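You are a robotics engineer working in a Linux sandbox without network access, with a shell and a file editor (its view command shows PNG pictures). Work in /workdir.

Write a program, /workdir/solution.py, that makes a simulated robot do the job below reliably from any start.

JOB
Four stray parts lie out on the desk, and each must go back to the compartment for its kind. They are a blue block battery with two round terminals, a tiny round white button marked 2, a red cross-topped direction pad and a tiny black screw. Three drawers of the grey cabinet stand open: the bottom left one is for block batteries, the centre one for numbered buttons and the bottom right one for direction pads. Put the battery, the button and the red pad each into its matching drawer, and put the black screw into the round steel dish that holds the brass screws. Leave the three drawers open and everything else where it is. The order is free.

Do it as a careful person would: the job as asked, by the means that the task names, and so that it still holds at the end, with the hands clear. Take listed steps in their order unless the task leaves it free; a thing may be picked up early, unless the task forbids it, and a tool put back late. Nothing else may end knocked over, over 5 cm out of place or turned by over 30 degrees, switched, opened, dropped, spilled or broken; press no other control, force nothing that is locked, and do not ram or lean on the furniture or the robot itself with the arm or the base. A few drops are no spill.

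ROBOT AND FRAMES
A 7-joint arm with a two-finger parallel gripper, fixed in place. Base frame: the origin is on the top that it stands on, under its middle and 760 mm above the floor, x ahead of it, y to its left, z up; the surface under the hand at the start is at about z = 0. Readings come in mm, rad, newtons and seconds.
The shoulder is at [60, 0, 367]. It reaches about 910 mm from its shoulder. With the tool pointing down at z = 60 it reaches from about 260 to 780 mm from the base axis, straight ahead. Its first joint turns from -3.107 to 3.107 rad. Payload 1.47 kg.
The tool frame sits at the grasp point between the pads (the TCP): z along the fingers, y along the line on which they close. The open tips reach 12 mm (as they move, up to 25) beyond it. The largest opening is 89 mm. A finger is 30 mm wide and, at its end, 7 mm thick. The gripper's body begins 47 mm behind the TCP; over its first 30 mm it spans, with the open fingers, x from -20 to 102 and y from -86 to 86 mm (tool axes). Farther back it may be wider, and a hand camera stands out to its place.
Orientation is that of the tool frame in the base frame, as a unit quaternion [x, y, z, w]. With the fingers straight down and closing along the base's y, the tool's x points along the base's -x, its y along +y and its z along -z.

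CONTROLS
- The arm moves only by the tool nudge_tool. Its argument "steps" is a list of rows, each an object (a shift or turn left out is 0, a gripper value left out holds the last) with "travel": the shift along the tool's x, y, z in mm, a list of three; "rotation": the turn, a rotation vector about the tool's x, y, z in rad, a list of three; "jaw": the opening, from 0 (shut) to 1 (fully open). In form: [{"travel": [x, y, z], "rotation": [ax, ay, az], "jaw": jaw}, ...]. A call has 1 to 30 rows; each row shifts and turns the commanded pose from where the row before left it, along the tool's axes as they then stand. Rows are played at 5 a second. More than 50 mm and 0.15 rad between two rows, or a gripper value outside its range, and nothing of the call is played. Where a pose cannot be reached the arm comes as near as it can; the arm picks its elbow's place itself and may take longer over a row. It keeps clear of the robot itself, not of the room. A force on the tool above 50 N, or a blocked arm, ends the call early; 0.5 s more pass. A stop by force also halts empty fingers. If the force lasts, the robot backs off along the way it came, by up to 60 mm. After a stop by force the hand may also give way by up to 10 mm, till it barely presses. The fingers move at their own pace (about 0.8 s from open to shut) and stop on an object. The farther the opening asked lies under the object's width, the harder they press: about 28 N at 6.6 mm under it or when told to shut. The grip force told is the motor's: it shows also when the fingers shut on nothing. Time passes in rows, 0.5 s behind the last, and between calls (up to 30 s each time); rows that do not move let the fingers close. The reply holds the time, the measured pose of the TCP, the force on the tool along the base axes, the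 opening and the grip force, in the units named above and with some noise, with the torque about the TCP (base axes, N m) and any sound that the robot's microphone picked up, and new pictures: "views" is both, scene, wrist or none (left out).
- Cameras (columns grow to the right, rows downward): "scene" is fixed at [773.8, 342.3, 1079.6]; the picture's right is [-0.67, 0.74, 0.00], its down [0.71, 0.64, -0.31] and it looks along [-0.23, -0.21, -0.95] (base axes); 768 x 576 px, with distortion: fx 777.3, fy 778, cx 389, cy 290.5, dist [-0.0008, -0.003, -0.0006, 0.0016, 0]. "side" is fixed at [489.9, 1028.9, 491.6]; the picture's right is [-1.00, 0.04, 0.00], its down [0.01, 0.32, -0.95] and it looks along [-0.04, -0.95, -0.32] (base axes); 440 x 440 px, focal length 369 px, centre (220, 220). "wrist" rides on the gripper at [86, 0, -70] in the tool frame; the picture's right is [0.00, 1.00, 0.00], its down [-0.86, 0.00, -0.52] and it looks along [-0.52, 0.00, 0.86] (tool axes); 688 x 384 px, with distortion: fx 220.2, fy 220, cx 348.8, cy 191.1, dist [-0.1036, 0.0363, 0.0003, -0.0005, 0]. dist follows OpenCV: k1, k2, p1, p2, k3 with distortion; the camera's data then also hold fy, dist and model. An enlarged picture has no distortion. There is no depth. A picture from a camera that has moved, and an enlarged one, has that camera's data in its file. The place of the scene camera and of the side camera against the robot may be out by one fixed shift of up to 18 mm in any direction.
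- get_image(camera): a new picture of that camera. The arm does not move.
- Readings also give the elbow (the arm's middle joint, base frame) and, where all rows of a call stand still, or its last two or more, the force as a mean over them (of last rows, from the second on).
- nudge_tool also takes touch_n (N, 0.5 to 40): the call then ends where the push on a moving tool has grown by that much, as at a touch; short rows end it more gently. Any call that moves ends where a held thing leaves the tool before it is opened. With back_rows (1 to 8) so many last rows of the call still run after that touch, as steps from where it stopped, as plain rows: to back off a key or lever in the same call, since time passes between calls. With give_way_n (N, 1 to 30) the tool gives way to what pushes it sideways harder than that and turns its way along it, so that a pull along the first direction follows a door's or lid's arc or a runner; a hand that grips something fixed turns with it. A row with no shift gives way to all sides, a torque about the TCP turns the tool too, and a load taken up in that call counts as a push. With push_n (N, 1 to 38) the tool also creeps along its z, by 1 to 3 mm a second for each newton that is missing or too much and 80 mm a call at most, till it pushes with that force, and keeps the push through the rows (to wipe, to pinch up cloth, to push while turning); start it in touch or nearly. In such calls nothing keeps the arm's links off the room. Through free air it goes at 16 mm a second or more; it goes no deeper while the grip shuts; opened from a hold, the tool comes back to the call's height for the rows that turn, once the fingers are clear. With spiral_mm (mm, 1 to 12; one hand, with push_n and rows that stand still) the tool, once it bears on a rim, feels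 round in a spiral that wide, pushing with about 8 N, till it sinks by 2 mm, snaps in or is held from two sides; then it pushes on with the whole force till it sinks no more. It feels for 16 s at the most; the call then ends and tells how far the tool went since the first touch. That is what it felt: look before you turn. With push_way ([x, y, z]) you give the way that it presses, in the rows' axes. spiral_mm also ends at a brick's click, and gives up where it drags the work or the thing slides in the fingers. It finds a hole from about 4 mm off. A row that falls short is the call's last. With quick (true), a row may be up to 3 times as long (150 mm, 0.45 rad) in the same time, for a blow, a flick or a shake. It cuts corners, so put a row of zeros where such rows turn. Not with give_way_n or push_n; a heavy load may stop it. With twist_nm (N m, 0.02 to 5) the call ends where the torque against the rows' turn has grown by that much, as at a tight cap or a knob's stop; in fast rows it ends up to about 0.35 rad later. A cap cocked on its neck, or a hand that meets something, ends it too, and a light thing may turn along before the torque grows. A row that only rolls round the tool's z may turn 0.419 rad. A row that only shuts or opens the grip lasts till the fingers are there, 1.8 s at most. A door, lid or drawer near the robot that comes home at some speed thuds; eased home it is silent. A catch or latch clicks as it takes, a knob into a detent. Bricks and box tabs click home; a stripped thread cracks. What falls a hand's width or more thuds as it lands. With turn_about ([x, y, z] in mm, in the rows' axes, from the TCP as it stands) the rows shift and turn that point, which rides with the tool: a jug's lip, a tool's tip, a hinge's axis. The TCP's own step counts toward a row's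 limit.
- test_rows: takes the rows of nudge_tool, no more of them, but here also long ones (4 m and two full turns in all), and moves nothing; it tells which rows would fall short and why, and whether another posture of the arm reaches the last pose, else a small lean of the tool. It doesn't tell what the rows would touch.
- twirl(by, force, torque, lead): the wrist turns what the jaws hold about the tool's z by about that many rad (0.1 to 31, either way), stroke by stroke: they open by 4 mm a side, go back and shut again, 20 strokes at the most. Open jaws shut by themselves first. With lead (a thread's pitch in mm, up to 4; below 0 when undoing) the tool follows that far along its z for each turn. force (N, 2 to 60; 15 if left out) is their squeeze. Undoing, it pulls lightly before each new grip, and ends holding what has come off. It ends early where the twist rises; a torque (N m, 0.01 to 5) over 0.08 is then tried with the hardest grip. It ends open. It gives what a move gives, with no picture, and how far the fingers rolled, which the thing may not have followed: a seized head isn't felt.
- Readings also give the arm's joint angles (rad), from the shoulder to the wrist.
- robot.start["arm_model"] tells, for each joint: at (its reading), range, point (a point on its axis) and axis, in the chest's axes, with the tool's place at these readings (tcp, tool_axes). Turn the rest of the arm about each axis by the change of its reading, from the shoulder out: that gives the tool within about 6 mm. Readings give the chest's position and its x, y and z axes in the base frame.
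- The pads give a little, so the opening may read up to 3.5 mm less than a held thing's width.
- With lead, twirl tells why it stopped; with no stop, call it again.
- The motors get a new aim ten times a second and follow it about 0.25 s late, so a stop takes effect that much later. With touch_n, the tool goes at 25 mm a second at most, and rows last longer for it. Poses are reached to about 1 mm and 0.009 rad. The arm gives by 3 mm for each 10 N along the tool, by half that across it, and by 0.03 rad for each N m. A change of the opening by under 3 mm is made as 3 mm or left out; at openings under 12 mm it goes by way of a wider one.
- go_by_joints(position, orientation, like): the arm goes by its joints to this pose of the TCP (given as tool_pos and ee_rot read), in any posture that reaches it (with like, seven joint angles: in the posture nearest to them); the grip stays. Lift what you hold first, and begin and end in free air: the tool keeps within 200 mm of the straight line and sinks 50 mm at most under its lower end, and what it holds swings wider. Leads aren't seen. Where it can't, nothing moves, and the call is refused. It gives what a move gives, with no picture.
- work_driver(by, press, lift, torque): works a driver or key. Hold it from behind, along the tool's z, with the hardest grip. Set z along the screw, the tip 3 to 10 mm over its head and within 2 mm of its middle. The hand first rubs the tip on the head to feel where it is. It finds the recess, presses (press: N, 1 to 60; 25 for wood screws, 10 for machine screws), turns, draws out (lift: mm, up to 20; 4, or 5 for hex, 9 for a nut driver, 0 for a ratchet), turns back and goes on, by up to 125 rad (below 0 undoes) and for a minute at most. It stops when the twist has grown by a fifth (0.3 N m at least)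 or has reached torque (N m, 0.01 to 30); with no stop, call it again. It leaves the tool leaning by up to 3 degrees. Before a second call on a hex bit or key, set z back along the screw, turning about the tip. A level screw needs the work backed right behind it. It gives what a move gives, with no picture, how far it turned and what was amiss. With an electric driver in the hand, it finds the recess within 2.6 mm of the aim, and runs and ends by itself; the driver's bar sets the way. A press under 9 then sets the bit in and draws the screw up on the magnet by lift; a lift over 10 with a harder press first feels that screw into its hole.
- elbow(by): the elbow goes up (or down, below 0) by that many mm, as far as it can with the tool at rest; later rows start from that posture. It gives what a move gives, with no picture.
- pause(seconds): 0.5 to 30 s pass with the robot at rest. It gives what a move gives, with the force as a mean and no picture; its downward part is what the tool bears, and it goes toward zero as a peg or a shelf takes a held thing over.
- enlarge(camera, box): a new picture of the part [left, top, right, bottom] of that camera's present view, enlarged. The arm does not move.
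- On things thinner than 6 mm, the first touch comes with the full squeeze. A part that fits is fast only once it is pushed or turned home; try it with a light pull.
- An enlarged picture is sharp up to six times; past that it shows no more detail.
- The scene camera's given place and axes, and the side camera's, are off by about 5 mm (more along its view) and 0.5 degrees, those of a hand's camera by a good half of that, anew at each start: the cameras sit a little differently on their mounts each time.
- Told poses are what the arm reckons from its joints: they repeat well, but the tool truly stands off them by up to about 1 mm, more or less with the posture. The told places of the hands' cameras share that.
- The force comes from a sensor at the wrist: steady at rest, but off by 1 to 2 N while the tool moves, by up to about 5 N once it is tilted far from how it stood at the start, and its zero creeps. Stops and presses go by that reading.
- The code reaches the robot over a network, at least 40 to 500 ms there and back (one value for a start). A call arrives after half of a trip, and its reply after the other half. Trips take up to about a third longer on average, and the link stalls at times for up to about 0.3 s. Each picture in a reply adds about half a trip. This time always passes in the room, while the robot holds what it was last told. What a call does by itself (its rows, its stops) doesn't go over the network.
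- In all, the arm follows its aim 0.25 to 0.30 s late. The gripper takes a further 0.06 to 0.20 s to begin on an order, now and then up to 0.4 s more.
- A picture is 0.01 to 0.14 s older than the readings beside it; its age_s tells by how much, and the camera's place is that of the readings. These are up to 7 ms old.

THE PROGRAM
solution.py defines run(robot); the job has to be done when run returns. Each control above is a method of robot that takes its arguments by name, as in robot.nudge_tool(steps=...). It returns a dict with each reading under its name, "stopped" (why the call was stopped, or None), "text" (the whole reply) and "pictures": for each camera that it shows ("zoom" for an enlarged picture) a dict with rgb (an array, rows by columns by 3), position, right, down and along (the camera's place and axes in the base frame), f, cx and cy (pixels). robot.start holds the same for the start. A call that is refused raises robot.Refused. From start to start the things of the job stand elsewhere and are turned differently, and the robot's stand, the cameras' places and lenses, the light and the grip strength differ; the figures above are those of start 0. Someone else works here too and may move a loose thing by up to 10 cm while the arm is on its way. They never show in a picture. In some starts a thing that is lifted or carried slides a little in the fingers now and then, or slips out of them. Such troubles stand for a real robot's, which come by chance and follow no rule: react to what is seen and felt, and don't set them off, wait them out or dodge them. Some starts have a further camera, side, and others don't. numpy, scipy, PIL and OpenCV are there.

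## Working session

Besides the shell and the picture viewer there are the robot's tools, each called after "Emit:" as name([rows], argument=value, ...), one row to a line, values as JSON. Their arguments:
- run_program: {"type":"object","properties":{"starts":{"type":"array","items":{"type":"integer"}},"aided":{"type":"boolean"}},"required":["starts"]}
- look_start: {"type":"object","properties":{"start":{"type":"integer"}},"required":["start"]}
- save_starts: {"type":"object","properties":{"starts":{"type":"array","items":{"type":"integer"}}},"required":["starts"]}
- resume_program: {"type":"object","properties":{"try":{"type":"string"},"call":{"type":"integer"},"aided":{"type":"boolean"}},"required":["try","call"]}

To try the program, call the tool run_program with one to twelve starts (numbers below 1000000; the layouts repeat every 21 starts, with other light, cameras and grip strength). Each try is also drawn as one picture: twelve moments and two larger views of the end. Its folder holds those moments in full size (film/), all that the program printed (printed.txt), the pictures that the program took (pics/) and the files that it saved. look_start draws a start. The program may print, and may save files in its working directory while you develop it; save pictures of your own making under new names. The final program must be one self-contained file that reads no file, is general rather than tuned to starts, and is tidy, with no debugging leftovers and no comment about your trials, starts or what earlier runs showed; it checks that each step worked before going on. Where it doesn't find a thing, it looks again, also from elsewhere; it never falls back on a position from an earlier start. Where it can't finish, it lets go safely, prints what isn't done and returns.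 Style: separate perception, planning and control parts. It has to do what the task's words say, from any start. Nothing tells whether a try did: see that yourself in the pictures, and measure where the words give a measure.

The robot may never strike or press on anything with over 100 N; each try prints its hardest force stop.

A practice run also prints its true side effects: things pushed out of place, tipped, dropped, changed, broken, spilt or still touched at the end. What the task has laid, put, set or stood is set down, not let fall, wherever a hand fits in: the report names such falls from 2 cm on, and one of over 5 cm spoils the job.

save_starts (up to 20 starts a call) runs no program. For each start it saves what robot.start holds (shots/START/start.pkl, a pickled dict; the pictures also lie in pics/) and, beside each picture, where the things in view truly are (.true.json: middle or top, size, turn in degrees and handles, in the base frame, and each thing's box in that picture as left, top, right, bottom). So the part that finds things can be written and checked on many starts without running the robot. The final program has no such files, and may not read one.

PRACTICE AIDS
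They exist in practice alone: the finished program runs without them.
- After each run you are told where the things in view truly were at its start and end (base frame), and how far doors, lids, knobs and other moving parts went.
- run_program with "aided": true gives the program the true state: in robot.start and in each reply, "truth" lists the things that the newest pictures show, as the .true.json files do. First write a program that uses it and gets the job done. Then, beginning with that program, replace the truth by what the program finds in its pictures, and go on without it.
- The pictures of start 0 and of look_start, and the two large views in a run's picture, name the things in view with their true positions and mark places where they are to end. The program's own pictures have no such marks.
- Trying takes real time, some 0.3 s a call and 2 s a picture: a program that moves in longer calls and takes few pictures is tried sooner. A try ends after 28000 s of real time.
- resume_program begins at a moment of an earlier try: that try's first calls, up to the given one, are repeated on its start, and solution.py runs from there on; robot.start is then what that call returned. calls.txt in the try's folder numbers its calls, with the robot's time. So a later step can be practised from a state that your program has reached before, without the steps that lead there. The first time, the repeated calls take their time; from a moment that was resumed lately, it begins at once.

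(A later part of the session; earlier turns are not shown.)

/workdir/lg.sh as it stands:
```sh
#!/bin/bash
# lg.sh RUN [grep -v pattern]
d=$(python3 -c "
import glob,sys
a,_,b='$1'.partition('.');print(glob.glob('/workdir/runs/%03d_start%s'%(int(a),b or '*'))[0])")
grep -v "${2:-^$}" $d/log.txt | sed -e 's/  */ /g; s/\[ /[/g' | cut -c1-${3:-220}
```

Emit:
run_program(starts=[84,85,86,87,88,89,90,91,92,93,94,99])

```text
start 84: the program ran to its end; ended at 382 s after 162 calls; force stops 0; side effects: none; picture: runs/038_start84/film.png
truly, at the start (base frame, mm): block battery middle [570.0, 398.0, 24.0], turned 11.0 degrees; bottom left spares cabinet drawer inside top [864.0, 198.0, 12.0], turned -135.0 degrees; face button middle [454.0, 144.0, 5.0], turned 61.0 degrees; middle middle spares cabinet drawer inside top [782.0, 116.0, 89.0], turned -135.0 degrees; red direction pad middle [591.0, 93.0, 4.0], turned -26.0 degrees; bottom right spares cabinet drawer inside top [700.0, 34.0, 12.0], turned -135.0 degrees; screw dish middle [245.0, 188.0, 12.0], turned 125.0 degrees
truly, at the end (base frame, mm): block battery middle [809.0, 223.0, 36.0], turned -134.0 degrees; bottom left spares cabinet drawer inside top [864.0, 198.0, 12.0], turned -135.0 degrees; face button middle [751.0, 146.0, 94.0], turned 176.0 degrees; middle middle spares cabinet drawer inside top [782.0, 116.0, 89.0], turned -135.0 degrees; red direction pad middle [680.0, 54.0, 20.0], turned 102.0 degrees; bottom right spares cabinet drawer inside top [700.0, 34.0, 12.0], turned -135.0 degrees; small screw middle [242.0, 187.0, 16.0], turned -102.0 degrees; screw dish middle [245.0, 188.0, 12.0], turned 125.0 degrees; brass screw middle [255.0, 192.0, 16.0],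 turned 59.0 degrees; brass screw middle [232.0, 182.0, 16.0], turned 179.0 degrees; brass screw middle [246.0, 207.0, 16.0], turned -51.0 degrees; white cell pack middle [511.0, 57.0, 5.0], turned -132.0 degrees; blue pry tool middle [362.0, -121.0, 4.0], turned -128.0 degrees; repair card middle [431.0, 460.0, 0.0], turned -135.0 degrees; blue cell pack middle [544.0, 31.0, 5.0], turned -140.0 degrees; silver-faced rumble motor middle [268.0, -171.0, 12.0], turned -139.0 degrees
truly, parts that move: isopropyl alcohol spray trigger turns from 0 (shut) to 20 (open) degrees: -0 at the start, -0 to -0 on the way, -0 at the end; charge key slides from 0 (shut) to 2 (open) mm: -0 at the start, -0 to -0 on the way, -0 at the end; top right spares cabinet drawer slides from 0 (shut) to 125 (open) mm: 0 at the start, 0 to 0 on the way, 0 at the end; store key slides from 0 (shut) to 2 (open) mm: -0 at the start, -0 to -0 on the way, -0 at the end; bottom right spares cabinet drawer slides from 0 (shut) to 125 (open) mm: 120 at the start, 120 to 120 on the way, 120 at the end; middle middle spares cabinet drawer slides from 0 (shut) to 125 (open) mm: 120 at the start, 120 to 120 on the way, 120 at the end; bottom left spares cabinet drawer slides from 0 (shut) to 125 (open) mm: 120 at the start, 120 to 120.4 on the way, 120.4 at the end; top left spares cabinet drawer slides from 0 (shut) to 125 (open) mm: 0 at the start, 0 to 0 on the way, 0 at the end
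battery: put away
button: put away
pad: put away
screw: put away
all four parts are put away
cpu 63

start 85: the program ran to its end; ended at 588 s after 240 calls; force stops 0; side effects: none; picture: runs/038_start85/film.png
truly, at the start (base frame, mm): block battery middle [609.0, 420.0, 24.0], turned 47.0 degrees; bottom left spares cabinet drawer inside top [829.0, 162.0, 12.0], turned -135.0 degrees; face button middle [426.0, 216.0, 5.0], turned 54.0 degrees; middle middle spares cabinet drawer inside top [747.0, 80.0, 89.0], turned -135.0 degrees; red direction pad middle [489.0, 96.0, 4.0], turned 9.0 degrees; bottom right spares cabinet drawer inside top [665.0, -2.0, 12.0], turned -135.0 degrees; screw dish middle [189.0, 158.0, 12.0], turned -23.0 degrees; isopropyl alcohol spray trigger middle [517.0, -295.0, 180.0], turned to -0.0 degrees (shut 0.0, open 20.0); blue spare shell middle [648.0, -167.0, 620.0], turned -135.0 degrees; left trigger middle [287.0, -266.0, 40.0], turned to -0.0 degrees (shut 0.0, open 18.0); pad tester plug middle [543.0, -430.0, 140.0], turned -135.0 degrees; opened game controller middle [226.0, -256.0, 32.0], turned -152.0 degrees; isopropyl alcohol spray middle [539.0, -317.0, 112.0], turned -45.0 degrees; controller rear shell middle [369.0, -244.0, 12.0], turned -93.0 degrees; right trigger middle [202.0, -311.0, 40.0], turned to -0.0 degrees (shut 0.0, open 18.0); blue pry tool middle [326.0, -156.0, 4.0], turned -128.0 degrees
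truly, at the end (base frame, mm): block battery middle [852.0, 159.0, 36.0], turned 143.0 degrees; bottom left spares cabinet drawer inside top [829.0, 162.0, 12.0], turned -135.0 degrees; face button middle [727.0, 100.0, 94.0], turned 149.0 degrees; middle middle spares cabinet drawer inside top [747.0, 80.0, 89.0], turned -135.0 degrees; red direction pad middle [662.0, 3.0, 16.0], turned 130.0 degrees; bottom right spares cabinet drawer inside top [665.0, -2.0, 12.0], turned -135.0 degrees; small screw middle [191.0, 163.0, 16.0], turned 113.0 degrees; screw dish middle [189.0, 158.0, 12.0], turned -23.0 degrees; brass screw middle [197.0, 170.0, 16.0], turned 31.0 degrees; brass screw middle [181.0, 174.0, 16.0], turned -39.0 degrees; brass screw middle [183.0, 150.0, 16.0], turned -89.0 degrees; brass screw middle [198.0, 141.0, 16.0], turned 161.0 degrees; white cell pack middle [476.0, 22.0, 5.0], turned -132.0 degrees; repair card middle [396.0, 424.0, 0.0], turned -135.0 degrees; blue pry tool middle [326.0, -156.0, 4.0], turned -128.0 degrees; blue cell pack middle [508.0, -5.0, 5.0], turned -140.0 degrees
truly, parts that move: isopropyl alcohol spray trigger turns from 0 (shut) to 20 (open) degrees: -0 at the start, -0 to -0 on the way, -0 at the end; left trigger turns from 0 (shut) to 18 (open) degrees: -0 at the start, -0 to -0 on the way, -0 at the end; right trigger turns from 0 (shut) to 18 (open) degrees: -0 at the start, -0 to -0 on the way, -0 at the end; top right spares cabinet drawer slides from 0 (shut) to 125 (open) mm: 0 at the start, 0 to 0 on the way, 0 at the end; bottom right spares cabinet drawer slides from 0 (shut) to 125 (open) mm: 120 at the start, 120 to 120 on the way, 120 at the end; charge key slides from 0 (shut) to 2 (open) mm: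 -0 at the start, -0 to -0 on the way, -0 at the end; middle middle spares cabinet drawer slides from 0 (shut) to 125 (open) mm: 120 at the start, 120 to 120 on the way, 120 at the end; bottom left spares cabinet drawer slides from 0 (shut) to 125 (open) mm: 120 at the start, 119.8 to 120 on the way, 119.8 at the end
battery: the part slipped out of the fingers
battery: put away
button: the part slipped out of the fingers
button: put away
pad: put away
screw: put away
all four parts are put away
cpu 113

start 86: the program ran to its end; ended at 368 s after 152 calls; force stops 0; side effects: none; picture: runs/038_start86/film.png
truly, at the start (base frame, mm): block battery middle [508.0, 274.0, 24.0], turned 33.0 degrees; bottom left spares cabinet drawer inside top [794.0, 198.0, 12.0], turned -135.0 degrees; face button middle [380.0, 235.0, 5.0], turned 30.0 degrees; middle middle spares cabinet drawer inside top [712.0, 116.0, 89.0], turned -135.0 degrees; red direction pad middle [466.0, 185.0, 4.0], turned 152.0 degrees; bottom right spares cabinet drawer inside top [630.0, 34.0, 12.0], turned -135.0 degrees; screw dish middle [320.0, 128.0, 12.0], turned 2.0 degrees; black spare shell middle [747.0, 2.0, 620.0], turned -135.0 degrees; face button middle [699.0, 160.0, 94.0], turned -135.0 degrees; middle middle spares cabinet drawer middle [711.0, 117.0, 107.0], slid to 120.0 (shut 0.0, open 125.0); blue spare shell middle [613.0, -132.0, 620.0], turned -135.0 degrees
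truly, at the end (base frame, mm): block battery middle [747.0, 204.0, 36.0], turned 50.0 degrees; bottom left spares cabinet drawer inside top [794.0, 198.0, 12.0], turned -135.0 degrees; face button middle [694.0, 138.0, 94.0], turned 105.0 degrees; middle middle spares cabinet drawer inside top [712.0, 116.0, 89.0], turned -135.0 degrees; red direction pad middle [608.0, 42.0, 16.0], turned -119.0 degrees; bottom right spares cabinet drawer inside top [630.0, 34.0, 12.0], turned -135.0 degrees; small screw middle [321.0, 128.0, 18.0], turned 0.0 degrees; screw dish middle [320.0, 128.0, 12.0], turned 2.0 degrees; brass screw middle [318.0, 117.0, 16.0], turned -65.0 degrees; brass screw middle [322.0, 141.0, 16.0], turned 55.0 degrees; brass screw middle [335.0, 116.0, 16.0], turned -175.0 degrees; white cell pack middle [441.0, 57.0, 5.0], turned -132.0 degrees; blue cell pack middle [473.0, 31.0, 5.0], turned -140.0 degrees; black cell pack middle [506.0, 4.0, 5.0], turned -129.0 degrees; blue pry tool middle [291.0, -121.0, 4.0], turned -128.0 degrees; black direction pad middle [617.0, 78.0, 16.0], turned -135.0 degrees
truly, parts that move: middle middle spares cabinet drawer slides from 0 (shut) to 125 (open) mm: 120 at the start, 119.9 to 120 on the way, 119.9 at the end; top right spares cabinet drawer slides from 0 (shut) to 125 (open) mm: 0 at the start, 0 to 0 on the way, 0 at the end; bottom right spares cabinet drawer slides from 0 (shut) to 125 (open) mm: 120 at the start, 120 to 120 on the way, 120 at the end; isopropyl alcohol spray trigger turns from 0 (shut) to 20 (open) degrees: -0 at the start, -0 to -0 on the way, -0 at the end; bottom left spares cabinet drawer slides from 0 (shut) to 125 (open) mm: 120 at the start, 120 to 120.1 on the way, 120.1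 at the end; top left spares cabinet drawer slides from 0 (shut) to 125 (open) mm: 0 at the start, 0 to 0 on the way, 0 at the end; middle left spares cabinet drawer slides from 0 (shut) to 125 (open) mm: 0 at the start, 0 to 0 on the way, 0 at the end; top middle spares cabinet drawer slides from 0 (shut) to 125 (open) mm: 0 at the start, 0 to 0 on the way, 0 at the end
battery: put away
button: put away
pad: put away
screw: put away
all four parts are put away
cpu 67

start 87: the program ran to its end; ended at 403 s after 178 calls; force stops 0; side effects: none; picture: runs/038_start87/film.png
truly, at the start (base frame, mm): block battery middle [510.0, 392.0, 24.0], turned -146.0 degrees; bottom left spares cabinet drawer inside top [794.0, 198.0, 12.0], turned -135.0 degrees; face button middle [491.0, 272.0, 5.0], turned 60.0 degrees; middle middle spares cabinet drawer inside top [712.0, 116.0, 89.0], turned -135.0 degrees; red direction pad middle [408.0, 110.0, 4.0], turned -49.0 degrees; bottom right spares cabinet drawer inside top [630.0, 34.0, 12.0], turned -135.0 degrees; screw dish middle [168.0, 189.0, 12.0], turned 47.0 degrees; white cell pack middle [441.0, 57.0, 5.0], turned -132.0 degrees; blue cell pack middle [473.0, 31.0, 5.0], turned -140.0 degrees; middle middle spares cabinet drawer middle [711.0, 117.0, 107.0], slid to 120.0 (shut 0.0, open 125.0); face button middle [699.0, 160.0, 94.0], turned -135.0 degrees; face button middle [696.0, 100.0, 94.0], turned -135.0 degrees; top right spares cabinet drawer middle [713.0, -50.0, 184.0], slid to 0.0 (shut 0.0, open 125.0); black cell pack middle [506.0, 4.0, 5.0], turned -129.0 degrees; black direction pad middle [617.0, 78.0, 16.0], turned -135.0 degrees; bottom right spares cabinet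 drawer middle [629.0, 35.0, 30.0], slid to 120.0 (shut 0.0, open 125.0)
truly, at the end (base frame, mm): block battery middle [752.0, 198.0, 36.0], turned -133.0 degrees; bottom left spares cabinet drawer inside top [794.0, 198.0, 12.0], turned -135.0 degrees; face button middle [679.0, 134.0, 94.0], turned 91.0 degrees; middle middle spares cabinet drawer inside top [712.0, 116.0, 89.0], turned -135.0 degrees; red direction pad middle [618.0, 48.0, 16.0], turned 83.0 degrees; bottom right spares cabinet drawer inside top [630.0, 34.0, 12.0], turned -135.0 degrees; small screw middle [171.0, 191.0, 16.0], turned -107.0 degrees; screw dish middle [168.0, 189.0, 12.0], turned 47.0 degrees; brass screw middle [187.0, 191.0, 16.0], turned -129.0 degrees; brass screw middle [173.0, 180.0, 16.0], turned -19.0 degrees; brass screw middle [159.0, 200.0, 16.0], turned 101.0 degrees; brass screw middle [150.0, 186.0, 16.0], turned 31.0 degrees
truly, parts that move: middle middle spares cabinet drawer slides from 0 (shut) to 125 (open) mm: 120 at the start, 120 to 120 on the way, 120 at the end; top right spares cabinet drawer slides from 0 (shut) to 125 (open) mm: 0 at the start, 0 to 0 on the way, 0 at the end; bottom right spares cabinet drawer slides from 0 (shut) to 125 (open) mm: 120 at the start, 120 to 120 on the way, 120 at the end; isopropyl alcohol spray trigger turns from 0 (shut) to 20 (open) degrees: -0 at the start, -0 to -0 on the way, -0 at the end; bottom left spares cabinet drawer slides from 0 (shut) to 125 (open) mm: 120 at the start, 120 to 120.2 on the way, 120.2 at the end; left trigger turns from 0 (shut) to 18 (open) degrees: -0 at the start, -0 to -0 on the way, -0 at the end; charge key slides from 0 (shut) to 2 (open) mm: -0 at the start, -0 to -0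 on the way, -0 at the end; top left spares cabinet drawer slides from 0 (shut) to 125 (open) mm: 0 at the start, 0 to 0 on the way, 0 at the end
battery: put away
button: the part slipped out of the fingers
button: put away
pad: put away
screw: put away
all four parts are put away
cpu 75

start 88: the program ran to its end; ended at 421 s after 198 calls; force stops 0; side effects: none; picture: runs/038_start88/film.png
truly, at the start (base frame, mm): block battery middle [711.0, 412.0, 24.0], turned 114.0 degrees; bottom left spares cabinet drawer inside top [829.0, 233.0, 12.0], turned -135.0 degrees; face button middle [482.0, 294.0, 5.0], turned 41.0 degrees; middle middle spares cabinet drawer inside top [747.0, 151.0, 89.0], turned -135.0 degrees; red direction pad middle [543.0, 133.0, 4.0], turned 136.0 degrees; bottom right spares cabinet drawer inside top [665.0, 69.0, 12.0], turned -135.0 degrees; screw dish middle [156.0, 243.0, 12.0], turned 25.0 degrees; soda crystals tub middle [501.0, -246.0, 664.0], turned -135.0 degrees; isopropyl alcohol spray trigger middle [517.0, -224.0, 180.0], turned to -0.0 degrees (shut 0.0, open 20.0); wireless mouse box middle [352.0, -394.0, 705.0], turned -135.0 degrees; left trigger middle [287.0, -195.0, 40.0], turned to -0.0 degrees (shut 0.0, open 18.0); opened game controller middle [226.0, -185.0, 32.0], turned -152.0 degrees; blue spare shell middle [648.0, -97.0, 620.0], turned -135.0 degrees; right trigger middle [202.0, -241.0, 40.0], turned to -0.0 degrees (shut 0.0, open 18.0); silver-faced rumble motor middle [233.0, -136.0, 12.0], turned -139.0 degrees; pouch battery middle [207.0, -143.0, 13.0], turned -107.0 degrees
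truly, at the end (base frame, mm): block battery middle [787.0, 251.0, 20.0], turned 129.0 degrees; bottom left spares cabinet drawer inside top [826.0, 236.0, 12.0], turned -135.0 degrees; face button middle [723.0, 178.0, 94.0], turned 108.0 degrees; middle middle spares cabinet drawer inside top [747.0, 151.0, 89.0], turned -135.0 degrees; red direction pad middle [646.0, 75.0, 16.0], turned -40.0 degrees; bottom right spares cabinet drawer inside top [665.0, 69.0, 12.0], turned -135.0 degrees; small screw middle [159.0, 256.0, 16.0], turned -29.0 degrees; screw dish middle [156.0, 243.0, 12.0], turned 25.0 degrees; brass screw middle [153.0, 256.0, 16.0], turned 79.0 degrees; brass screw middle [175.0, 238.0, 16.0], turned -152.0 degrees
truly, parts that move: isopropyl alcohol spray trigger turns from 0 (shut) to 20 (open) degrees: -0 at the start, -0 to -0 on the way, -0 at the end; left trigger turns from 0 (shut) to 18 (open) degrees: -0 at the start, -0 to -0 on the way, -0 at the end; right trigger turns from 0 (shut) to 18 (open) degrees: -0 at the start, -0 to -0 on the way, -0 at the end; charge key slides from 0 (shut) to 2 (open) mm: -0 at the start, -0 to -0 on the way, -0 at the end; top right spares cabinet drawer slides from 0 (shut) to 125 (open) mm: 0 at the start, 0 to 0 on the way, 0 at the end; store key slides from 0 (shut) to 2 (open) mm: -0 at the start, -0 to -0 on the way, -0 at the end; middle middle spares cabinet drawer slides from 0 (shut) to 125 (open) mm: 120 at the start, 120 to 120 on the way, 120 at the end; bottom left spares cabinet drawer slides from 0 (shut) to 125 (open) mm: 120 at the start, 120 to 123.9 on the way, 123.9 at the end
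battery: put away
button: the fingers closed to 0.0 mm instead of 10 mm
button: put away
pad: the part slipped out of the fingers
pad: put away
screw: put away
all four parts are put away
cpu 85

start 89: the program ran to its end; ended at 870 s after 378 calls; force stops 0; side effects: none; picture: runs/038_start89/film.png
truly, at the start (base frame, mm): block battery middle [686.0, 334.0, 24.0], turned 120.0 degrees; bottom left spares cabinet drawer inside top [864.0, 198.0, 12.0], turned -135.0 degrees; face button middle [608.0, 233.0, 5.0], turned 153.0 degrees; middle middle spares cabinet drawer inside top [782.0, 116.0, 89.0], turned -135.0 degrees; red direction pad middle [596.0, 134.0, 4.0], turned -30.0 degrees; bottom right spares cabinet drawer inside top [700.0, 34.0, 12.0], turned -135.0 degrees; screw dish middle [279.0, 255.0, 12.0], turned -19.0 degrees; blue spare shell middle [684.0, -132.0, 620.0], turned -135.0 degrees
truly, at the end (base frame, mm): block battery middle [661.0, 292.0, 24.0], turned 101.0 degrees; bottom left spares cabinet drawer inside top [864.0, 198.0, 12.0], turned -135.0 degrees; face button middle [750.0, 140.0, 94.0], turned -95.0 degrees; middle middle spares cabinet drawer inside top [782.0, 116.0, 89.0], turned -135.0 degrees; red direction pad middle [687.0, 49.0, 16.0], turned 55.0 degrees; bottom right spares cabinet drawer inside top [700.0, 34.0, 12.0], turned -135.0 degrees; small screw middle [281.0, 251.0, 16.0], turned -138.0 degrees; screw dish middle [279.0, 255.0, 12.0], turned -19.0 degrees; brass screw middle [285.0, 266.0, 16.0], turned 35.0 degrees; brass screw middle [272.0, 246.0, 16.0], turned 165.0 degrees; brass screw middle [269.0, 270.0, 16.0], turned -35.0 degrees; brass screw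 middle [289.0, 238.0, 16.0], turned 165.0 degrees; repair card middle [431.0, 460.0, 0.0], turned -135.0 degrees; white cell pack middle [511.0, 57.0, 5.0], turned -132.0 degrees; blue cell pack middle [544.0, 31.0, 5.0], turned -140.0 degrees; blue pry tool middle [362.0, -121.0, 4.0], turned -128.0 degrees
truly, parts that move: isopropyl alcohol spray trigger turns from 0 (shut) to 20 (open) degrees: -0 at the start, -0 to -0 on the way, -0 at the end; charge key slides from 0 (shut) to 2 (open) mm: -0 at the start, -0 to -0 on the way, -0 at the end; top right spares cabinet drawer slides from 0 (shut) to 125 (open) mm: 0 at the start, 0 to 0 on the way, 0 at the end; bottom right spares cabinet drawer slides from 0 (shut) to 125 (open) mm: 120 at the start, 120 to 120 on the way, 120 at the end; store key slides from 0 (shut) to 2 (open) mm: -0 at the start, -0 to -0 on the way, -0 at the end; middle middle spares cabinet drawer slides from 0 (shut) to 125 (open) mm: 120 at the start, 120 to 120 on the way, 120 at the end; bottom left spares cabinet drawer slides from 0 (shut) to 125 (open) mm: 120 at the start, 120 to 120 on the way, 120 at the end; top left spares cabinet drawer slides from 0 (shut) to 125 (open) mm: 0 at the start, 0 to 0 on the way, 0 at the end
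battery: it cannot be carried straight from where it lies
battery: the part slipped out of the fingers
battery: it cannot be carried straight from where it lies
battery: the fingers closed to 0.0 mm instead of 26 mm
battery: it cannot be carried straight from where it lies
battery: the part slipped out of the fingers
battery: it cannot be carried straight from where it lies
battery: it cannot be carried straight from where it lies
battery: it cannot be carried straight from where it lies
battery: it cannot be carried straight from where it lies
button: put away
pad: the part slipped out of the fingers
pad: put away
screw: put away
not done: battery
cpu 220

start 90: the program ran to its end; ended at 369 s after 158 calls; force stops 0; side effects: none; picture: runs/038_start90/film.png
truly, at the start (base frame, mm): block battery middle [568.0, 275.0, 24.0], turned -129.0 degrees; bottom left spares cabinet drawer inside top [864.0, 198.0, 12.0], turned -135.0 degrees; face button middle [462.0, 267.0, 5.0], turned -27.0 degrees; middle middle spares cabinet drawer inside top [782.0, 116.0, 89.0], turned -135.0 degrees; red direction pad middle [525.0, 135.0, 4.0], turned -140.0 degrees; bottom right spares cabinet drawer inside top [700.0, 34.0, 12.0], turned -135.0 degrees; screw dish middle [421.0, 165.0, 12.0], turned 147.0 degrees
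truly, at the end (base frame, mm): block battery middle [818.0, 227.0, 36.0], turned -132.0 degrees; face button middle [748.0, 144.0, 94.0], turned 74.0 degrees; red direction pad middle [680.0, 54.0, 17.0], turned -69.0 degrees; small screw middle [421.0, 159.0, 16.0], turned 117.0 degrees; screw dish middle [421.0, 165.0, 12.0], turned 147.0 degrees; brass screw middle [416.0, 184.0, 16.0], turned -29.0 degrees; brass screw middle [430.0, 173.0, 16.0], turned 81.0 degrees; brass screw middle [412.0, 156.0, 16.0], turned -159.0 degrees; brass screw middle [427.0, 149.0, 16.0], turned 131.0 degrees; repair card middle [431.0, 460.0, 0.0], turned -135.0 degrees; white cell pack middle [511.0, 57.0, 5.0], turned -132.0 degrees; blue cell pack middle [544.0, 30.0, 5.0], turned -140.0 degrees; black cell pack middle [576.0, 4.0, 5.0], turned -129.0 degrees; open ink pad middle [601.0, 488.0, 6.0], turned -135.0 degrees; blue pry tool middle [362.0, -121.0, 4.0], turned -128.0 degrees; rubber stamp middle [544.0, 573.0, 39.0], turned -135.0 degrees
truly, parts that move: isopropyl alcohol spray trigger turns from 0 (shut) to 20 (open) degrees: -0 at the start, -0 to -0 on the way, -0 at the end; charge key slides from 0 (shut) to 2 (open) mm: -0 at the start, -0 to -0 on the way, -0 at the end; top right spares cabinet drawer slides from 0 (shut) to 125 (open) mm: 0 at the start, 0 to 0 on the way, 0 at the end; store key slides from 0 (shut) to 2 (open) mm: -0 at the start, -0 to -0 on the way, -0 at the end; bottom right spares cabinet drawer slides from 0 (shut) to 125 (open) mm: 120 at the start, 120 to 120 on the way, 120 at the end; middle middle spares cabinet drawer slides from 0 (shut) to 125 (open) mm: 120 at the start, 120 to 120 on the way, 120 at the end; bottom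 left spares cabinet drawer slides from 0 (shut) to 125 (open) mm: 120 at the start, 120 to 121.7 on the way, 121.7 at the end; top left spares cabinet drawer slides from 0 (shut) to 125 (open) mm: 0 at the start, 0 to 0 on the way, 0 at the end
battery: put away
button: put away
pad: put away
screw: put away
all four parts are put away
cpu 64

start 91: the program ran to its end; ended at 376 s after 153 calls; force stops 0; side effects: none; picture: runs/038_start91/film.png
truly, at the start (base frame, mm): block battery middle [675.0, 339.0, 24.0], turned -19.0 degrees; bottom left spares cabinet drawer inside top [794.0, 198.0, 12.0], turned -135.0 degrees; face button middle [380.0, 178.0, 5.0], turned -121.0 degrees; middle middle spares cabinet drawer inside top [712.0, 116.0, 89.0], turned -135.0 degrees; red direction pad middle [496.0, 168.0, 4.0], turned 90.0 degrees; bottom right spares cabinet drawer inside top [630.0, 34.0, 12.0], turned -135.0 degrees; screw dish middle [221.0, 192.0, 12.0], turned 99.0 degrees; blue spare shell middle [613.0, -132.0, 620.0], turned -135.0 degrees; black spare shell middle [747.0, 2.0, 620.0], turned -135.0 degrees
truly, at the end (base frame, mm): block battery middle [755.0, 205.0, 36.0], turned -42.0 degrees; bottom left spares cabinet drawer inside top [793.0, 198.0, 12.0], turned -135.0 degrees; face button middle [690.0, 137.0, 94.0], turned -39.0 degrees; middle middle spares cabinet drawer inside top [712.0, 116.0, 89.0], turned -135.0 degrees; red direction pad middle [612.0, 52.0, 16.0], turned 160.0 degrees; bottom right spares cabinet drawer inside top [630.0, 34.0, 12.0], turned -135.0 degrees; small screw middle [222.0, 186.0, 16.0], turned -127.0 degrees; screw dish middle [221.0, 192.0, 12.0], turned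 99.0 degrees; brass screw middle [232.0, 191.0, 16.0], turned 33.0 degrees; brass screw middle [208.0, 192.0, 16.0], turned 153.0 degrees; brass screw middle [231.0, 208.0, 16.0], turned -77.0 degrees; white cell pack middle [441.0, 57.0, 5.0], turned -132.0 degrees; blue cell pack middle [473.0, 31.0, 5.0], turned -140.0 degrees; repair card middle [361.0, 460.0, 0.0], turned -135.0 degrees; blue pry tool middle [291.0, -121.0, 4.0], turned -128.0 degrees; black cell pack middle [506.0, 4.0, 5.0], turned -129.0 degrees
truly, parts that move: top right spares cabinet drawer slides from 0 (shut) to 125 (open) mm: 0 at the start, 0 to 0 on the way, 0 at the end; bottom right spares cabinet drawer slides from 0 (shut) to 125 (open) mm: 120 at the start, 120 to 120 on the way, 120 at the end; isopropyl alcohol spray trigger turns from 0 (shut) to 20 (open) degrees: -0 at the start, -0 to -0 on the way, -0 at the end; middle middle spares cabinet drawer slides from 0 (shut) to 125 (open) mm: 120 at the start, 120 to 120 on the way, 120 at the end; bottom left spares cabinet drawer slides from 0 (shut) to 125 (open) mm: 120 at the start, 120 to 120.5 on the way, 120.5 at the end; top left spares cabinet drawer slides from 0 (shut) to 125 (open) mm: 0 at the start, 0 to 0 on the way, 0 at the end; left trigger turns from 0 (shut) to 18 (open) degrees: -0 at the start, -0 to -0 on the way, -0 at the end; charge key slides from 0 (shut) to 2 (open) mm: -0 at the start, -0 to -0 on the way, -0 at the end
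battery: put away
button: put away
pad: put away
screw: put away
all four parts are put away
cpu 68

start 92: the program ran to its end; ended at 366 s after 158 calls; force stops 0; side effects: none; picture: runs/038_start92/film.png
truly, at the start (base frame, mm): block battery middle [577.0, 324.0, 24.0], turned 171.0 degrees; bottom left spares cabinet drawer inside top [829.0, 162.0, 12.0], turned -135.0 degrees; face button middle [443.0, 231.0, 5.0], turned -11.0 degrees; middle middle spares cabinet drawer inside top [747.0, 80.0, 89.0], turned -135.0 degrees; red direction pad middle [493.0, 124.0, 4.0], turned -51.0 degrees; bottom right spares cabinet drawer inside top [665.0, -2.0, 12.0], turned -135.0 degrees; screw dish middle [372.0, 112.0, 12.0], turned -49.0 degrees; repair card middle [396.0, 424.0, 0.0], turned -135.0 degrees
truly, at the end (base frame, mm): block battery middle [791.0, 170.0, 36.0], turned 141.0 degrees; face button middle [724.0, 100.0, 94.0], turned 66.0 degrees; red direction pad middle [662.0, -11.0, 16.0], turned 101.0 degrees; small screw middle [366.0, 110.0, 16.0], turned -105.0 degrees; screw dish middle [372.0, 112.0, 12.0], turned -49.0 degrees; brass screw middle [384.0, 119.0, 16.0], turned 5.0 degrees; brass screw middle [362.0, 107.0, 16.0], turned -114.0 degrees; brass screw middle [371.0, 129.0, 16.0], turned -65.0 degrees; brass screw middle [372.0, 93.0, 16.0], turned 135.0 degrees; white cell pack middle [476.0, 22.0, 5.0], turned -132.0 degrees; blue cell pack middle [508.0, -5.0, 5.0], turned -140.0 degrees; black cell pack middle [541.0, -32.0, 5.0], turned -129.0 degrees; blue pry tool middle [326.0, -156.0, 4.0], turned -128.0 degrees; bottom right spares cabinet drawer middle [664.0, 0.0, 30.0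], slid to 120.0 (shut 0.0, open 125.0); repair card middle [396.0, 424.0, 0.0], turned -135.0 degrees; charge key middle [516.0, -185.0, 27.0], slid to -0.0 (shut 0.0, open 2.0)
truly, parts that move: top right spares cabinet drawer slides from 0 (shut) to 125 (open) mm: 0 at the start, 0 to 0 on the way, 0 at the end; isopropyl alcohol spray trigger turns from 0 (shut) to 20 (open) degrees: -0 at the start, -0 to -0 on the way, -0 at the end; bottom right spares cabinet drawer slides from 0 (shut) to 125 (open) mm: 120 at the start, 120 to 120 on the way, 120 at the end; charge key slides from 0 (shut) to 2 (open) mm: -0 at the start, -0 to -0 on the way, -0 at the end; middle middle spares cabinet drawer slides from 0 (shut) to 125 (open) mm: 120 at the start, 120 to 120 on the way, 120 at the end; bottom left spares cabinet drawer slides from 0 (shut) to 125 (open) mm: 120 at the start, 120 to 120.3 on the way, 120.3 at the end; top left spares cabinet drawer slides from 0 (shut) to 125 (open) mm: 0 at the start, 0 to 0 on the way, 0 at the end; top middle spares cabinet drawer slides from 0 (shut) to 125 (open) mm: 0 at the start, 0 to 0 on the way, 0 at the end
battery: put away
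button: put away
pad: put away
screw: put away
all four parts are put away
cpu 66

start 93: the program ran to its end; ended at 324 s after 152 calls; force stops 0; side effects: none; picture: runs/038_start93/film.png
truly, at the start (base frame, mm): block battery middle [564.0, 316.0, 24.0], turned -14.0 degrees; face button middle [455.0, 244.0, 5.0], turned 14.0 degrees; red direction pad middle [511.0, 108.0, 4.0], turned 135.0 degrees; bottom right spares cabinet drawer inside top [665.0, -2.0, 12.0], turned -135.0 degrees; screw dish middle [351.0, 80.0, 12.0], turned 43.0 degrees; blue spare shell middle [648.0, -167.0, 620.0], turned -135.0 degrees; soda crystals tub middle [501.0, -317.0, 664.0], turned -135.0 degrees; isopropyl alcohol spray trigger middle [517.0, -295.0, 180.0], turned to -0.0 degrees (shut 0.0, open 20.0); black spare shell middle [783.0, -33.0, 620.0], turned -135.0 degrees; top right spares cabinet drawer middle [749.0, -85.0, 184.0], slid to 0.0 (shut 0.0, open 125.0); wireless mouse box middle [352.0, -465.0, 705.0], turned -135.0 degrees; cell charger plug middle [678.0, -296.0, 140.0], turned -135.0 degrees
truly, at the end (base frame, mm): block battery middle [789.0, 173.0, 36.0], turned 56.0 degrees; bottom left spares cabinet drawer inside top [829.0, 163.0, 12.0], turned -135.0 degrees; face button middle [729.0, 102.0, 94.0], turned 101.0 degrees; middle middle spares cabinet drawer inside top [747.0, 80.0, 89.0], turned -135.0 degrees; red direction pad middle [646.0, 17.0, 16.0], turned -145.0 degrees; bottom right spares cabinet drawer inside top [665.0, -2.0, 12.0], turned -135.0 degrees; small screw middle [354.0, 82.0, 18.0], turned -137.0 degrees; screw dish middle [351.0, 80.0, 12.0], turned 43.0 degrees; brass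 screw middle [357.0, 70.0, 16.0], turned -23.0 degrees; brass screw middle [371.0, 81.0, 16.0], turned -133.0 degrees; brass screw middle [334.0, 79.0, 16.0], turned 27.0 degrees; white cell pack middle [476.0, 22.0, 5.0], turned -132.0 degrees; blue cell pack middle [508.0, -5.0, 5.0], turned -140.0 degrees; black cell pack middle [541.0, -32.0, 5.0], turned -129.0 degrees; blue pry tool middle [326.0, -156.0, 4.0], turned -128.0 degrees; charge key middle [516.0, -185.0, 27.0], slid to -0.0 (shut 0.0, open 2.0)
truly, parts that move: isopropyl alcohol spray trigger turns from 0 (shut) to 20 (open) degrees: -0 at the start, -0 to -0 on the way, -0 at the end; top right spares cabinet drawer slides from 0 (shut) to 125 (open) mm: 0 at the start, 0 to 0 on the way, 0 at the end; bottom right spares cabinet drawer slides from 0 (shut) to 125 (open) mm: 120 at the start, 120 to 120 on the way, 120 at the end; charge key slides from 0 (shut) to 2 (open) mm: -0 at the start, -0 to -0 on the way, -0 at the end; middle middle spares cabinet drawer slides from 0 (shut) to 125 (open) mm: 120 at the start, 120 to 120 on the way, 120 at the end; store key slides from 0 (shut) to 2 (open) mm: -0 at the start, -0 to -0 on the way, -0 at the end; bottom left spares cabinet drawer slides from 0 (shut) to 125 (open) mm: 120 at the start, 120 to 120.1 on the way, 120.1 at the end; top left spares cabinet drawer slides from 0 (shut) to 125 (open) mm: 0 at the start, 0 to 0 on the way, 0 at the end
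battery: put away
button: put away
pad: put away
screw: put away
all four parts are put away
cpu 63

start 94: the program ran to its end; ended at 457 s after 190 calls; force stops 0; side effects: none; picture: runs/038_start94/film.png
truly, at the start (base frame, mm): block battery middle [637.0, 327.0, 24.0], turned 162.0 degrees; bottom left spares cabinet drawer inside top [794.0, 198.0, 12.0], turned -135.0 degrees; face button middle [414.0, 293.0, 5.0], turned -1.0 degrees; middle middle spares cabinet drawer inside top [712.0, 116.0, 89.0], turned -135.0 degrees; red direction pad middle [450.0, 144.0, 4.0], turned -175.0 degrees; bottom right spares cabinet drawer inside top [630.0, 34.0, 12.0], turned -135.0 degrees; screw dish middle [286.0, 283.0, 12.0], turned 39.0 degrees; middle middle spares cabinet drawer middle [711.0, 117.0, 107.0], slid to 120.0 (shut 0.0, open 125.0)
truly, at the end (base frame, mm): block battery middle [749.0, 204.0, 36.0], turned -135.0 degrees; face button middle [696.0, 135.0, 94.0], turned 86.0 degrees; red direction pad middle [615.0, 52.0, 16.0], turned -95.0 degrees; bottom right spares cabinet drawer inside top [630.0, 34.0, 12.0], turned -135.0 degrees; small screw middle [283.0, 278.0, 16.0], turned 178.0 degrees; screw dish middle [286.0, 283.0, 12.0], turned 39.0 degrees; brass screw middle [290.0, 273.0, 16.0], turned -27.0 degrees; brass screw middle [279.0, 295.0, 16.0], turned 93.0 degrees; brass screw middle [268.0, 283.0, 16.0], turned 23.0 degrees; brass screw middle [305.0, 283.0, 16.0], turned -137.0 degrees; repair card middle [361.0, 460.0, 0.0], turned -135.0 degrees; white cell pack middle [441.0, 57.0, 5.0], turned -132.0 degrees; blue cell pack middle [473.0, 30.0, 5.0], turned -140.0 degrees;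 open ink pad middle [530.0, 488.0, 6.0], turned -135.0 degrees; rubber stamp middle [474.0, 573.0, 39.0], turned -135.0 degrees; black cell pack middle [506.0, 4.0, 5.0], turned -129.0 degrees
truly, parts that move: middle middle spares cabinet drawer slides from 0 (shut) to 125 (open) mm: 120 at the start, 120 to 120 on the way, 120 at the end; top right spares cabinet drawer slides from 0 (shut) to 125 (open) mm: 0 at the start, 0 to 0 on the way, 0 at the end; bottom right spares cabinet drawer slides from 0 (shut) to 125 (open) mm: 120 at the start, 120 to 120 on the way, 120 at the end; isopropyl alcohol spray trigger turns from 0 (shut) to 20 (open) degrees: -0 at the start, -0 to -0 on the way, -0 at the end; charge key slides from 0 (shut) to 2 (open) mm: -0 at the start, -0 to -0 on the way, -0 at the end; middle right spares cabinet drawer slides from 0 (shut) to 125 (open) mm: 0 at the start, 0 to 0 on the way, 0 at the end; bottom left spares cabinet drawer slides from 0 (shut) to 125 (open) mm: 120 at the start, 120 to 120 on the way, 120 at the end; top left spares cabinet drawer slides from 0 (shut) to 125 (open) mm: 0 at the start, 0 to 0 on the way, 0 at the end
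battery: put away
button: the fingers closed to 0.0 mm instead of 10 mm
button: put away
pad: put away
screw: put away
all four parts are put away
cpu 82

start 99: the program ran to its end; ended at 431 s after 158 calls; force stops 0; side effects: none; picture: runs/038_start99/film.png
truly, at the start (base frame, mm): block battery middle [430.0, 211.0, 24.0], turned 102.0 degrees; face button middle [398.0, 237.0, 5.0], turned -79.0 degrees; red direction pad middle [513.0, 107.0, 4.0], turned -69.0 degrees; screw dish middle [299.0, 55.0, 12.0], turned -53.0 degrees; isopropyl alcohol spray trigger middle [517.0, -295.0, 180.0], turned to -0.0 degrees (shut 0.0, open 20.0); left trigger middle [287.0, -266.0, 40.0], turned to -0.0 degrees (shut 0.0, open 18.0); opened game controller middle [226.0, -256.0, 32.0], turned -152.0 degrees; controller rear shell middle [369.0, -244.0, 12.0], turned -93.0 degrees; isopropyl alcohol spray middle [539.0, -317.0, 112.0], turned -45.0 degrees; pad tester plug middle [543.0, -430.0, 140.0], turned -135.0 degrees; blue pry tool middle [326.0, -156.0, 4.0], turned -128.0 degrees; silver-faced rumble motor middle [233.0, -207.0, 12.0], turned -139.0 degrees; right trigger middle [202.0, -311.0, 40.0], turned to -0.0 degrees (shut 0.0, open 18.0); inner thumbstick middle [240.0, -243.0, 11.0], turned to 0.0 degrees (shut 0.0, open 22.0); pouch battery middle [207.0, -214.0, 13.0], turned -107.0 degrees; pad tester switch middle [450.0, -344.0, 31.0], slid to 0.0 (shut 0.0, open 10.0)
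truly, at the end (base frame, mm): block battery middle [793.0, 170.0, 36.0], turned 137.0 degrees; face button middle [720.0, 109.0, 94.0], turned 6.0 degrees; red direction pad middle [671.0, -18.0, 16.0], turned 61.0 degrees; small screw middle [293.0, 60.0, 16.0], turned 172.0 degrees; screw dish middle [299.0, 55.0, 12.0], turned -53.0 degrees; brass screw middle [289.0, 50.0, 16.0], turned -119.0 degrees; brass screw middle [311.0, 61.0, 16.0], turned 1.0 degrees; brass screw middle [298.0, 35.0, 16.0], turned 131.0 degrees; white cell pack middle [476.0, 22.0, 5.0], turned -132.0 degrees; blue pry tool middle [326.0, -156.0, 4.0], turned -128.0 degrees; blue cell pack middle [508.0, -5.0, 5.0], turned -140.0 degrees; black cell pack middle [541.0, -32.0, 5.0], turned -129.0 degrees; silver-faced rumble motor middle [233.0, -207.0, 12.0], turned -139.0 degrees; pouch battery middle [207.0, -214.0, 13.0], turned -107.0 degrees; work mat middle [212.0, -216.0, 2.0], turned -135.0 degrees; inner thumbstick middle [240.0, -243.0, 11.0], turned to 0.0 degrees (shut 0.0, open 22.0)
truly, parts that move: isopropyl alcohol spray trigger turns from 0 (shut) to 20 (open) degrees: -0 at the start, -0 to -0 on the way, -0 at the end; left trigger turns from 0 (shut) to 18 (open) degrees: -0 at the start, -0 to -0 on the way, -0 at the end; right trigger turns from 0 (shut) to 18 (open) degrees: -0 at the start, -0 to -0 on the way, -0 at the end; inner thumbstick turns from 0 (shut) to 22 (open) degrees: 0 at the start, 0 to 0 on the way, 0 at the end; pad tester switch slides from 0 (shut) to 10 (open) mm: 0 at the start, 0 to 0 on the way, 0 at the end; top right spares cabinet drawer slides from 0 (shut) to 125 (open) mm: 0 at the start, 0 to 0 on the way, 0 at the end;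 bottom right spares cabinet drawer slides from 0 (shut) to 125 (open) mm: 120 at the start, 120 to 120 on the way, 120 at the end; middle middle spares cabinet drawer slides from 0 (shut) to 125 (open) mm: 120 at the start, 120 to 121.1 on the way, 121.1 at the end
battery: put away
button: put away
pad: put away
screw: put away
all four parts are put away
cpu 66
```

```bash
cd /workdir; ./lg.sh 38.89 '^$' 250 | awk '/PRINT button: put away/{exit} {print}' | grep -E "PRINT|plan_transfer|battery|test_rows|REFUSED|left the" | cut -c1-230 | head -90
```

```text
 find_parts [Part(battery [686.2 336.2] yaw 119 h 45 q 1.00)] 0.1s
 find_parts [Part(battery [688.4 337.2] yaw 120 h 45 q 1.00)] 0.2s
 plan_transfer None 7.6s
PRINT battery: it cannot be carried straight from where it lies
 find_parts [Part(battery [688.6 337.4] yaw 120 h 45 q 1.00)] 0.2s
 plan_transfer [Rel(b19 o0 w 26 gtilt 5 gcost 0 at [210. -40. 23.] [-83. -0. 5.] drop 14 h 0 sink 4 cost 0), Route([[254, -12, 138], [225, -79, 152], [224, -81, 117]]), Route([[223, -87, 52], [223, -87, 84], [210, -39, 84], [210, 
 find_parts [Part(battery [688.1 337.6] yaw 107 h 45 q 1.00)] 0.2s
 look_again Part(battery [688.1 337.6] yaw 107 h 45 q 1.00) 0.3s
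 #53 nudge 5 [222.8 -86.4 84.9] w 0.0 F [0.1 -0.4 0. ] q [0.4 1.1 0.1 1. -0.2 0.9 0. ] stopped in row 5: the held thing left the tool; the commanded pose is now the measured one 
PRINT battery: the part slipped out of the fingers
 find_parts [Part(battery [739.6 364.6] yaw 13 h 18 q 1.00)] 0.1s
 find_parts [Part(battery [739.4 363.7] yaw 12 h 18 q 1.00)] 0.2s
 plan_transfer None 5.2s
PRINT battery: it cannot be carried straight from where it lies
 find_parts [Part(battery [739.4 363.8] yaw 12 h 18 q 1.00)] 0.2s
 plan_transfer [Rel(b19 o0 w 26 gtilt 25 gcost 2 at [190. -30. 23.] [11. -0. -65.] drop 14 h 0 sink 3 cost 7), Route([[257, -85, 122], [223, -116, 102], [223, -116, 90]]), Route([[208, -139, 31], [208, -139, 63], [228, -72, 63], [
 find_parts [Part(battery [738.2 364.4] yaw 12 h 18 q 1.00)] 0.2s
 look_again Part(battery [738.2 364.4] yaw 12 h 18 q 1.00) 0.3s
PRINT battery: the fingers closed to 0.0 mm instead of 26 mm
 find_parts [Part(battery [787.7 279.8] yaw 12 h 18 q 1.00)] 0.2s
 plan_transfer None 0.7s
PRINT battery: it cannot be carried straight from where it lies
 find_parts [Part(battery [787.6 279.8] yaw 13 h 18 q 1.00)] 0.2s
 plan_transfer [Rel(b19 o0 w 50 gtilt 55 gcost 35 at [190. -30. 9.] [-192. -0. 55.] drop 0 h 0 sink 4 cost 51), Route([[341, 226, 390], [169, -104, 97], [169, -104, 65]]), Route([[117, -116, 28], [145, -109, 48], [145, -109, 60], 
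 find_parts [Part(battery [786.7 281.8] yaw 13 h 18 q 1.00)] 0.2s
 look_again Part(battery [786.7 281.8] yaw 13 h 18 q 1.00) 0.3s
 find_parts [Part(battery [673.2 276.2] yaw 168 h 18 q 1.00)] 0.2s
 plan_transfer [Rel(b19 o-24 w 26 gtilt 20 gcost 7 at [46. -103. 66.] [4. -2. -66.] drop 45 h 31 sink 9 cost 56), Route([[232, 34, 119], [231, -5, 104], [231, -5, 92]]), Route([[213, -17, 31], [213, -17, 63], [225, 26, 107], [178,
 find_parts [Part(battery [672.3 276.2] yaw 168 h 18 q 1.00)] 0.1s
 look_again Part(battery [672.3 276.2] yaw 168 h 18 q 1.00) 0.2s
 #147 nudge 17 3.5 [163.5 -101.1 151.1] w 0.0 F [0.3 -0.7 0.5] q [0.8 1.2 -0.2 1. -1.2 1.1 -1. ] stopped in row 3: the held thing left the tool; the commanded pose is now the measured one 
PRINT battery: the part slipped out of the fingers
 find_parts [Part(battery [748.4 306.1] yaw 48 h 45 q 1.00), Part(battery [622.1 498.5] yaw 61 h 45 q 0.44)] 0.1s
 find_parts [Part(battery [748.8 305.6] yaw 48 h 45 q 1.00)] 0.2s
 plan_transfer None 6.4s
PRINT battery: it cannot be carried straight from where it lies
 find_parts [Part(battery [748.9 306. ] yaw 48 h 45 q 1.00)] 0.2s
 plan_transfer [Rel(b19 o0 w 18 gtilt 20 gcost 2 at [230. -30. 23.] [-34. 0. 20.] drop 14 h 0 sink 3 cost 2), Route([[198, -39, 134], [211, -82, 128], [156, -82, 116]]), Route([[157, -104, 55], [157, -104, 87], [227, -28, 87], [22
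 find_parts [Part(battery [746.6 305.2] yaw 47 h 45 q 1.00)] 0.1s
 look_again Part(battery [746.6 305.2] yaw 47 h 45 q 1.00) 0.2s
 find_parts [Part(battery [644.7 303.8] yaw 100 h 45 q 1.00)] 0.2s
 plan_transfer None 6.4s
PRINT battery: it cannot be carried straight from where it lies
 find_parts [Part(battery [644.8 303.6] yaw 99 h 45 q 1.00)] 0.2s
 plan_transfer [Rel(b19 o0 w 26 gtilt 0 gcost 0 at [210. -40. 23.] [-17. 0. 0.] drop 14 h 0 sink 3 cost 0), Route([[277, 34, 140], [230, -32, 116]]), Route([[230, -32, 51], [230, -32, 83], [210, -40, 83], [210, -40, 51]])] 10.2s
 find_parts [Part(battery [648. 305.5] yaw 51 h 45 q 0.53)] 0.2s
 look_again Part(battery [648. 305.5] yaw 51 h 45 q 0.53) 0.3s
 find_parts [Part(battery [668.9 293.3] yaw 26 h 45 q 1.00)] 0.2s
 plan_transfer None 6.9s
PRINT battery: it cannot be carried straight from where it lies
 find_parts [Part(battery [668.8 293.5] yaw 26 h 45 q 1.00)] 0.2s
 plan_transfer [Rel(b19 o0 w 18 gtilt 0 gcost 0 at [210. -40. 23.] [-29. -0. -0.] drop 14 h 0 sink 3 cost 0), Route([[252, 25, 138], [206, -43, 116]]), Route([[206, -43, 51], [206, -43, 83], [210, -40, 83], [210, -40, 51]])] 10.6s
 find_parts [Part(battery [665.4 292.7] yaw 27 h 45 q 1.00)] 0.2s
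 look_again Part(battery [665.4 292.7] yaw 27 h 45 q 1.00) 0.2s
 find_parts [Part(battery [666.8 295.6] yaw 105 h 45 q 1.00)] 0.1s
 plan_transfer None 6.8s
PRINT battery: it cannot be carried straight from where it lies
 find_parts [Part(battery [666.8 295.6] yaw 105 h 45 q 1.00)] 0.2s
 plan_transfer [Rel(b19 o0 w 26 gtilt 0 gcost 0 at [210. -40. 23.] [-124. 0. 0.] drop 14 h 0 sink 4 cost 0), Route([[249, 28, 139], [209, -43, 116]]), Route([[209, -43, 51], [209, -43, 83], [210, -40, 83], [210, -40, 51]])] 10.6s
 find_parts [Part(battery [669.1 294.9] yaw 75 h 45 q 1.00)] 0.2s
 look_again Part(battery [669.1 294.9] yaw 75 h 45 q 1.00) 0.3s
 plan_transfer [Rel(b19 o0 w 10 gtilt 0 gcost 0 at [47. 4. 106.] [-2. -0. -1.] drop 12 h 12 sink 3 cost 9), Route([[256, 108, 121], [207, 39, 104], [207, 39, 92]]), Route([[207, 39, 27], [207, 39, 59], [135, 4, 195], [35, 4, 195],
```

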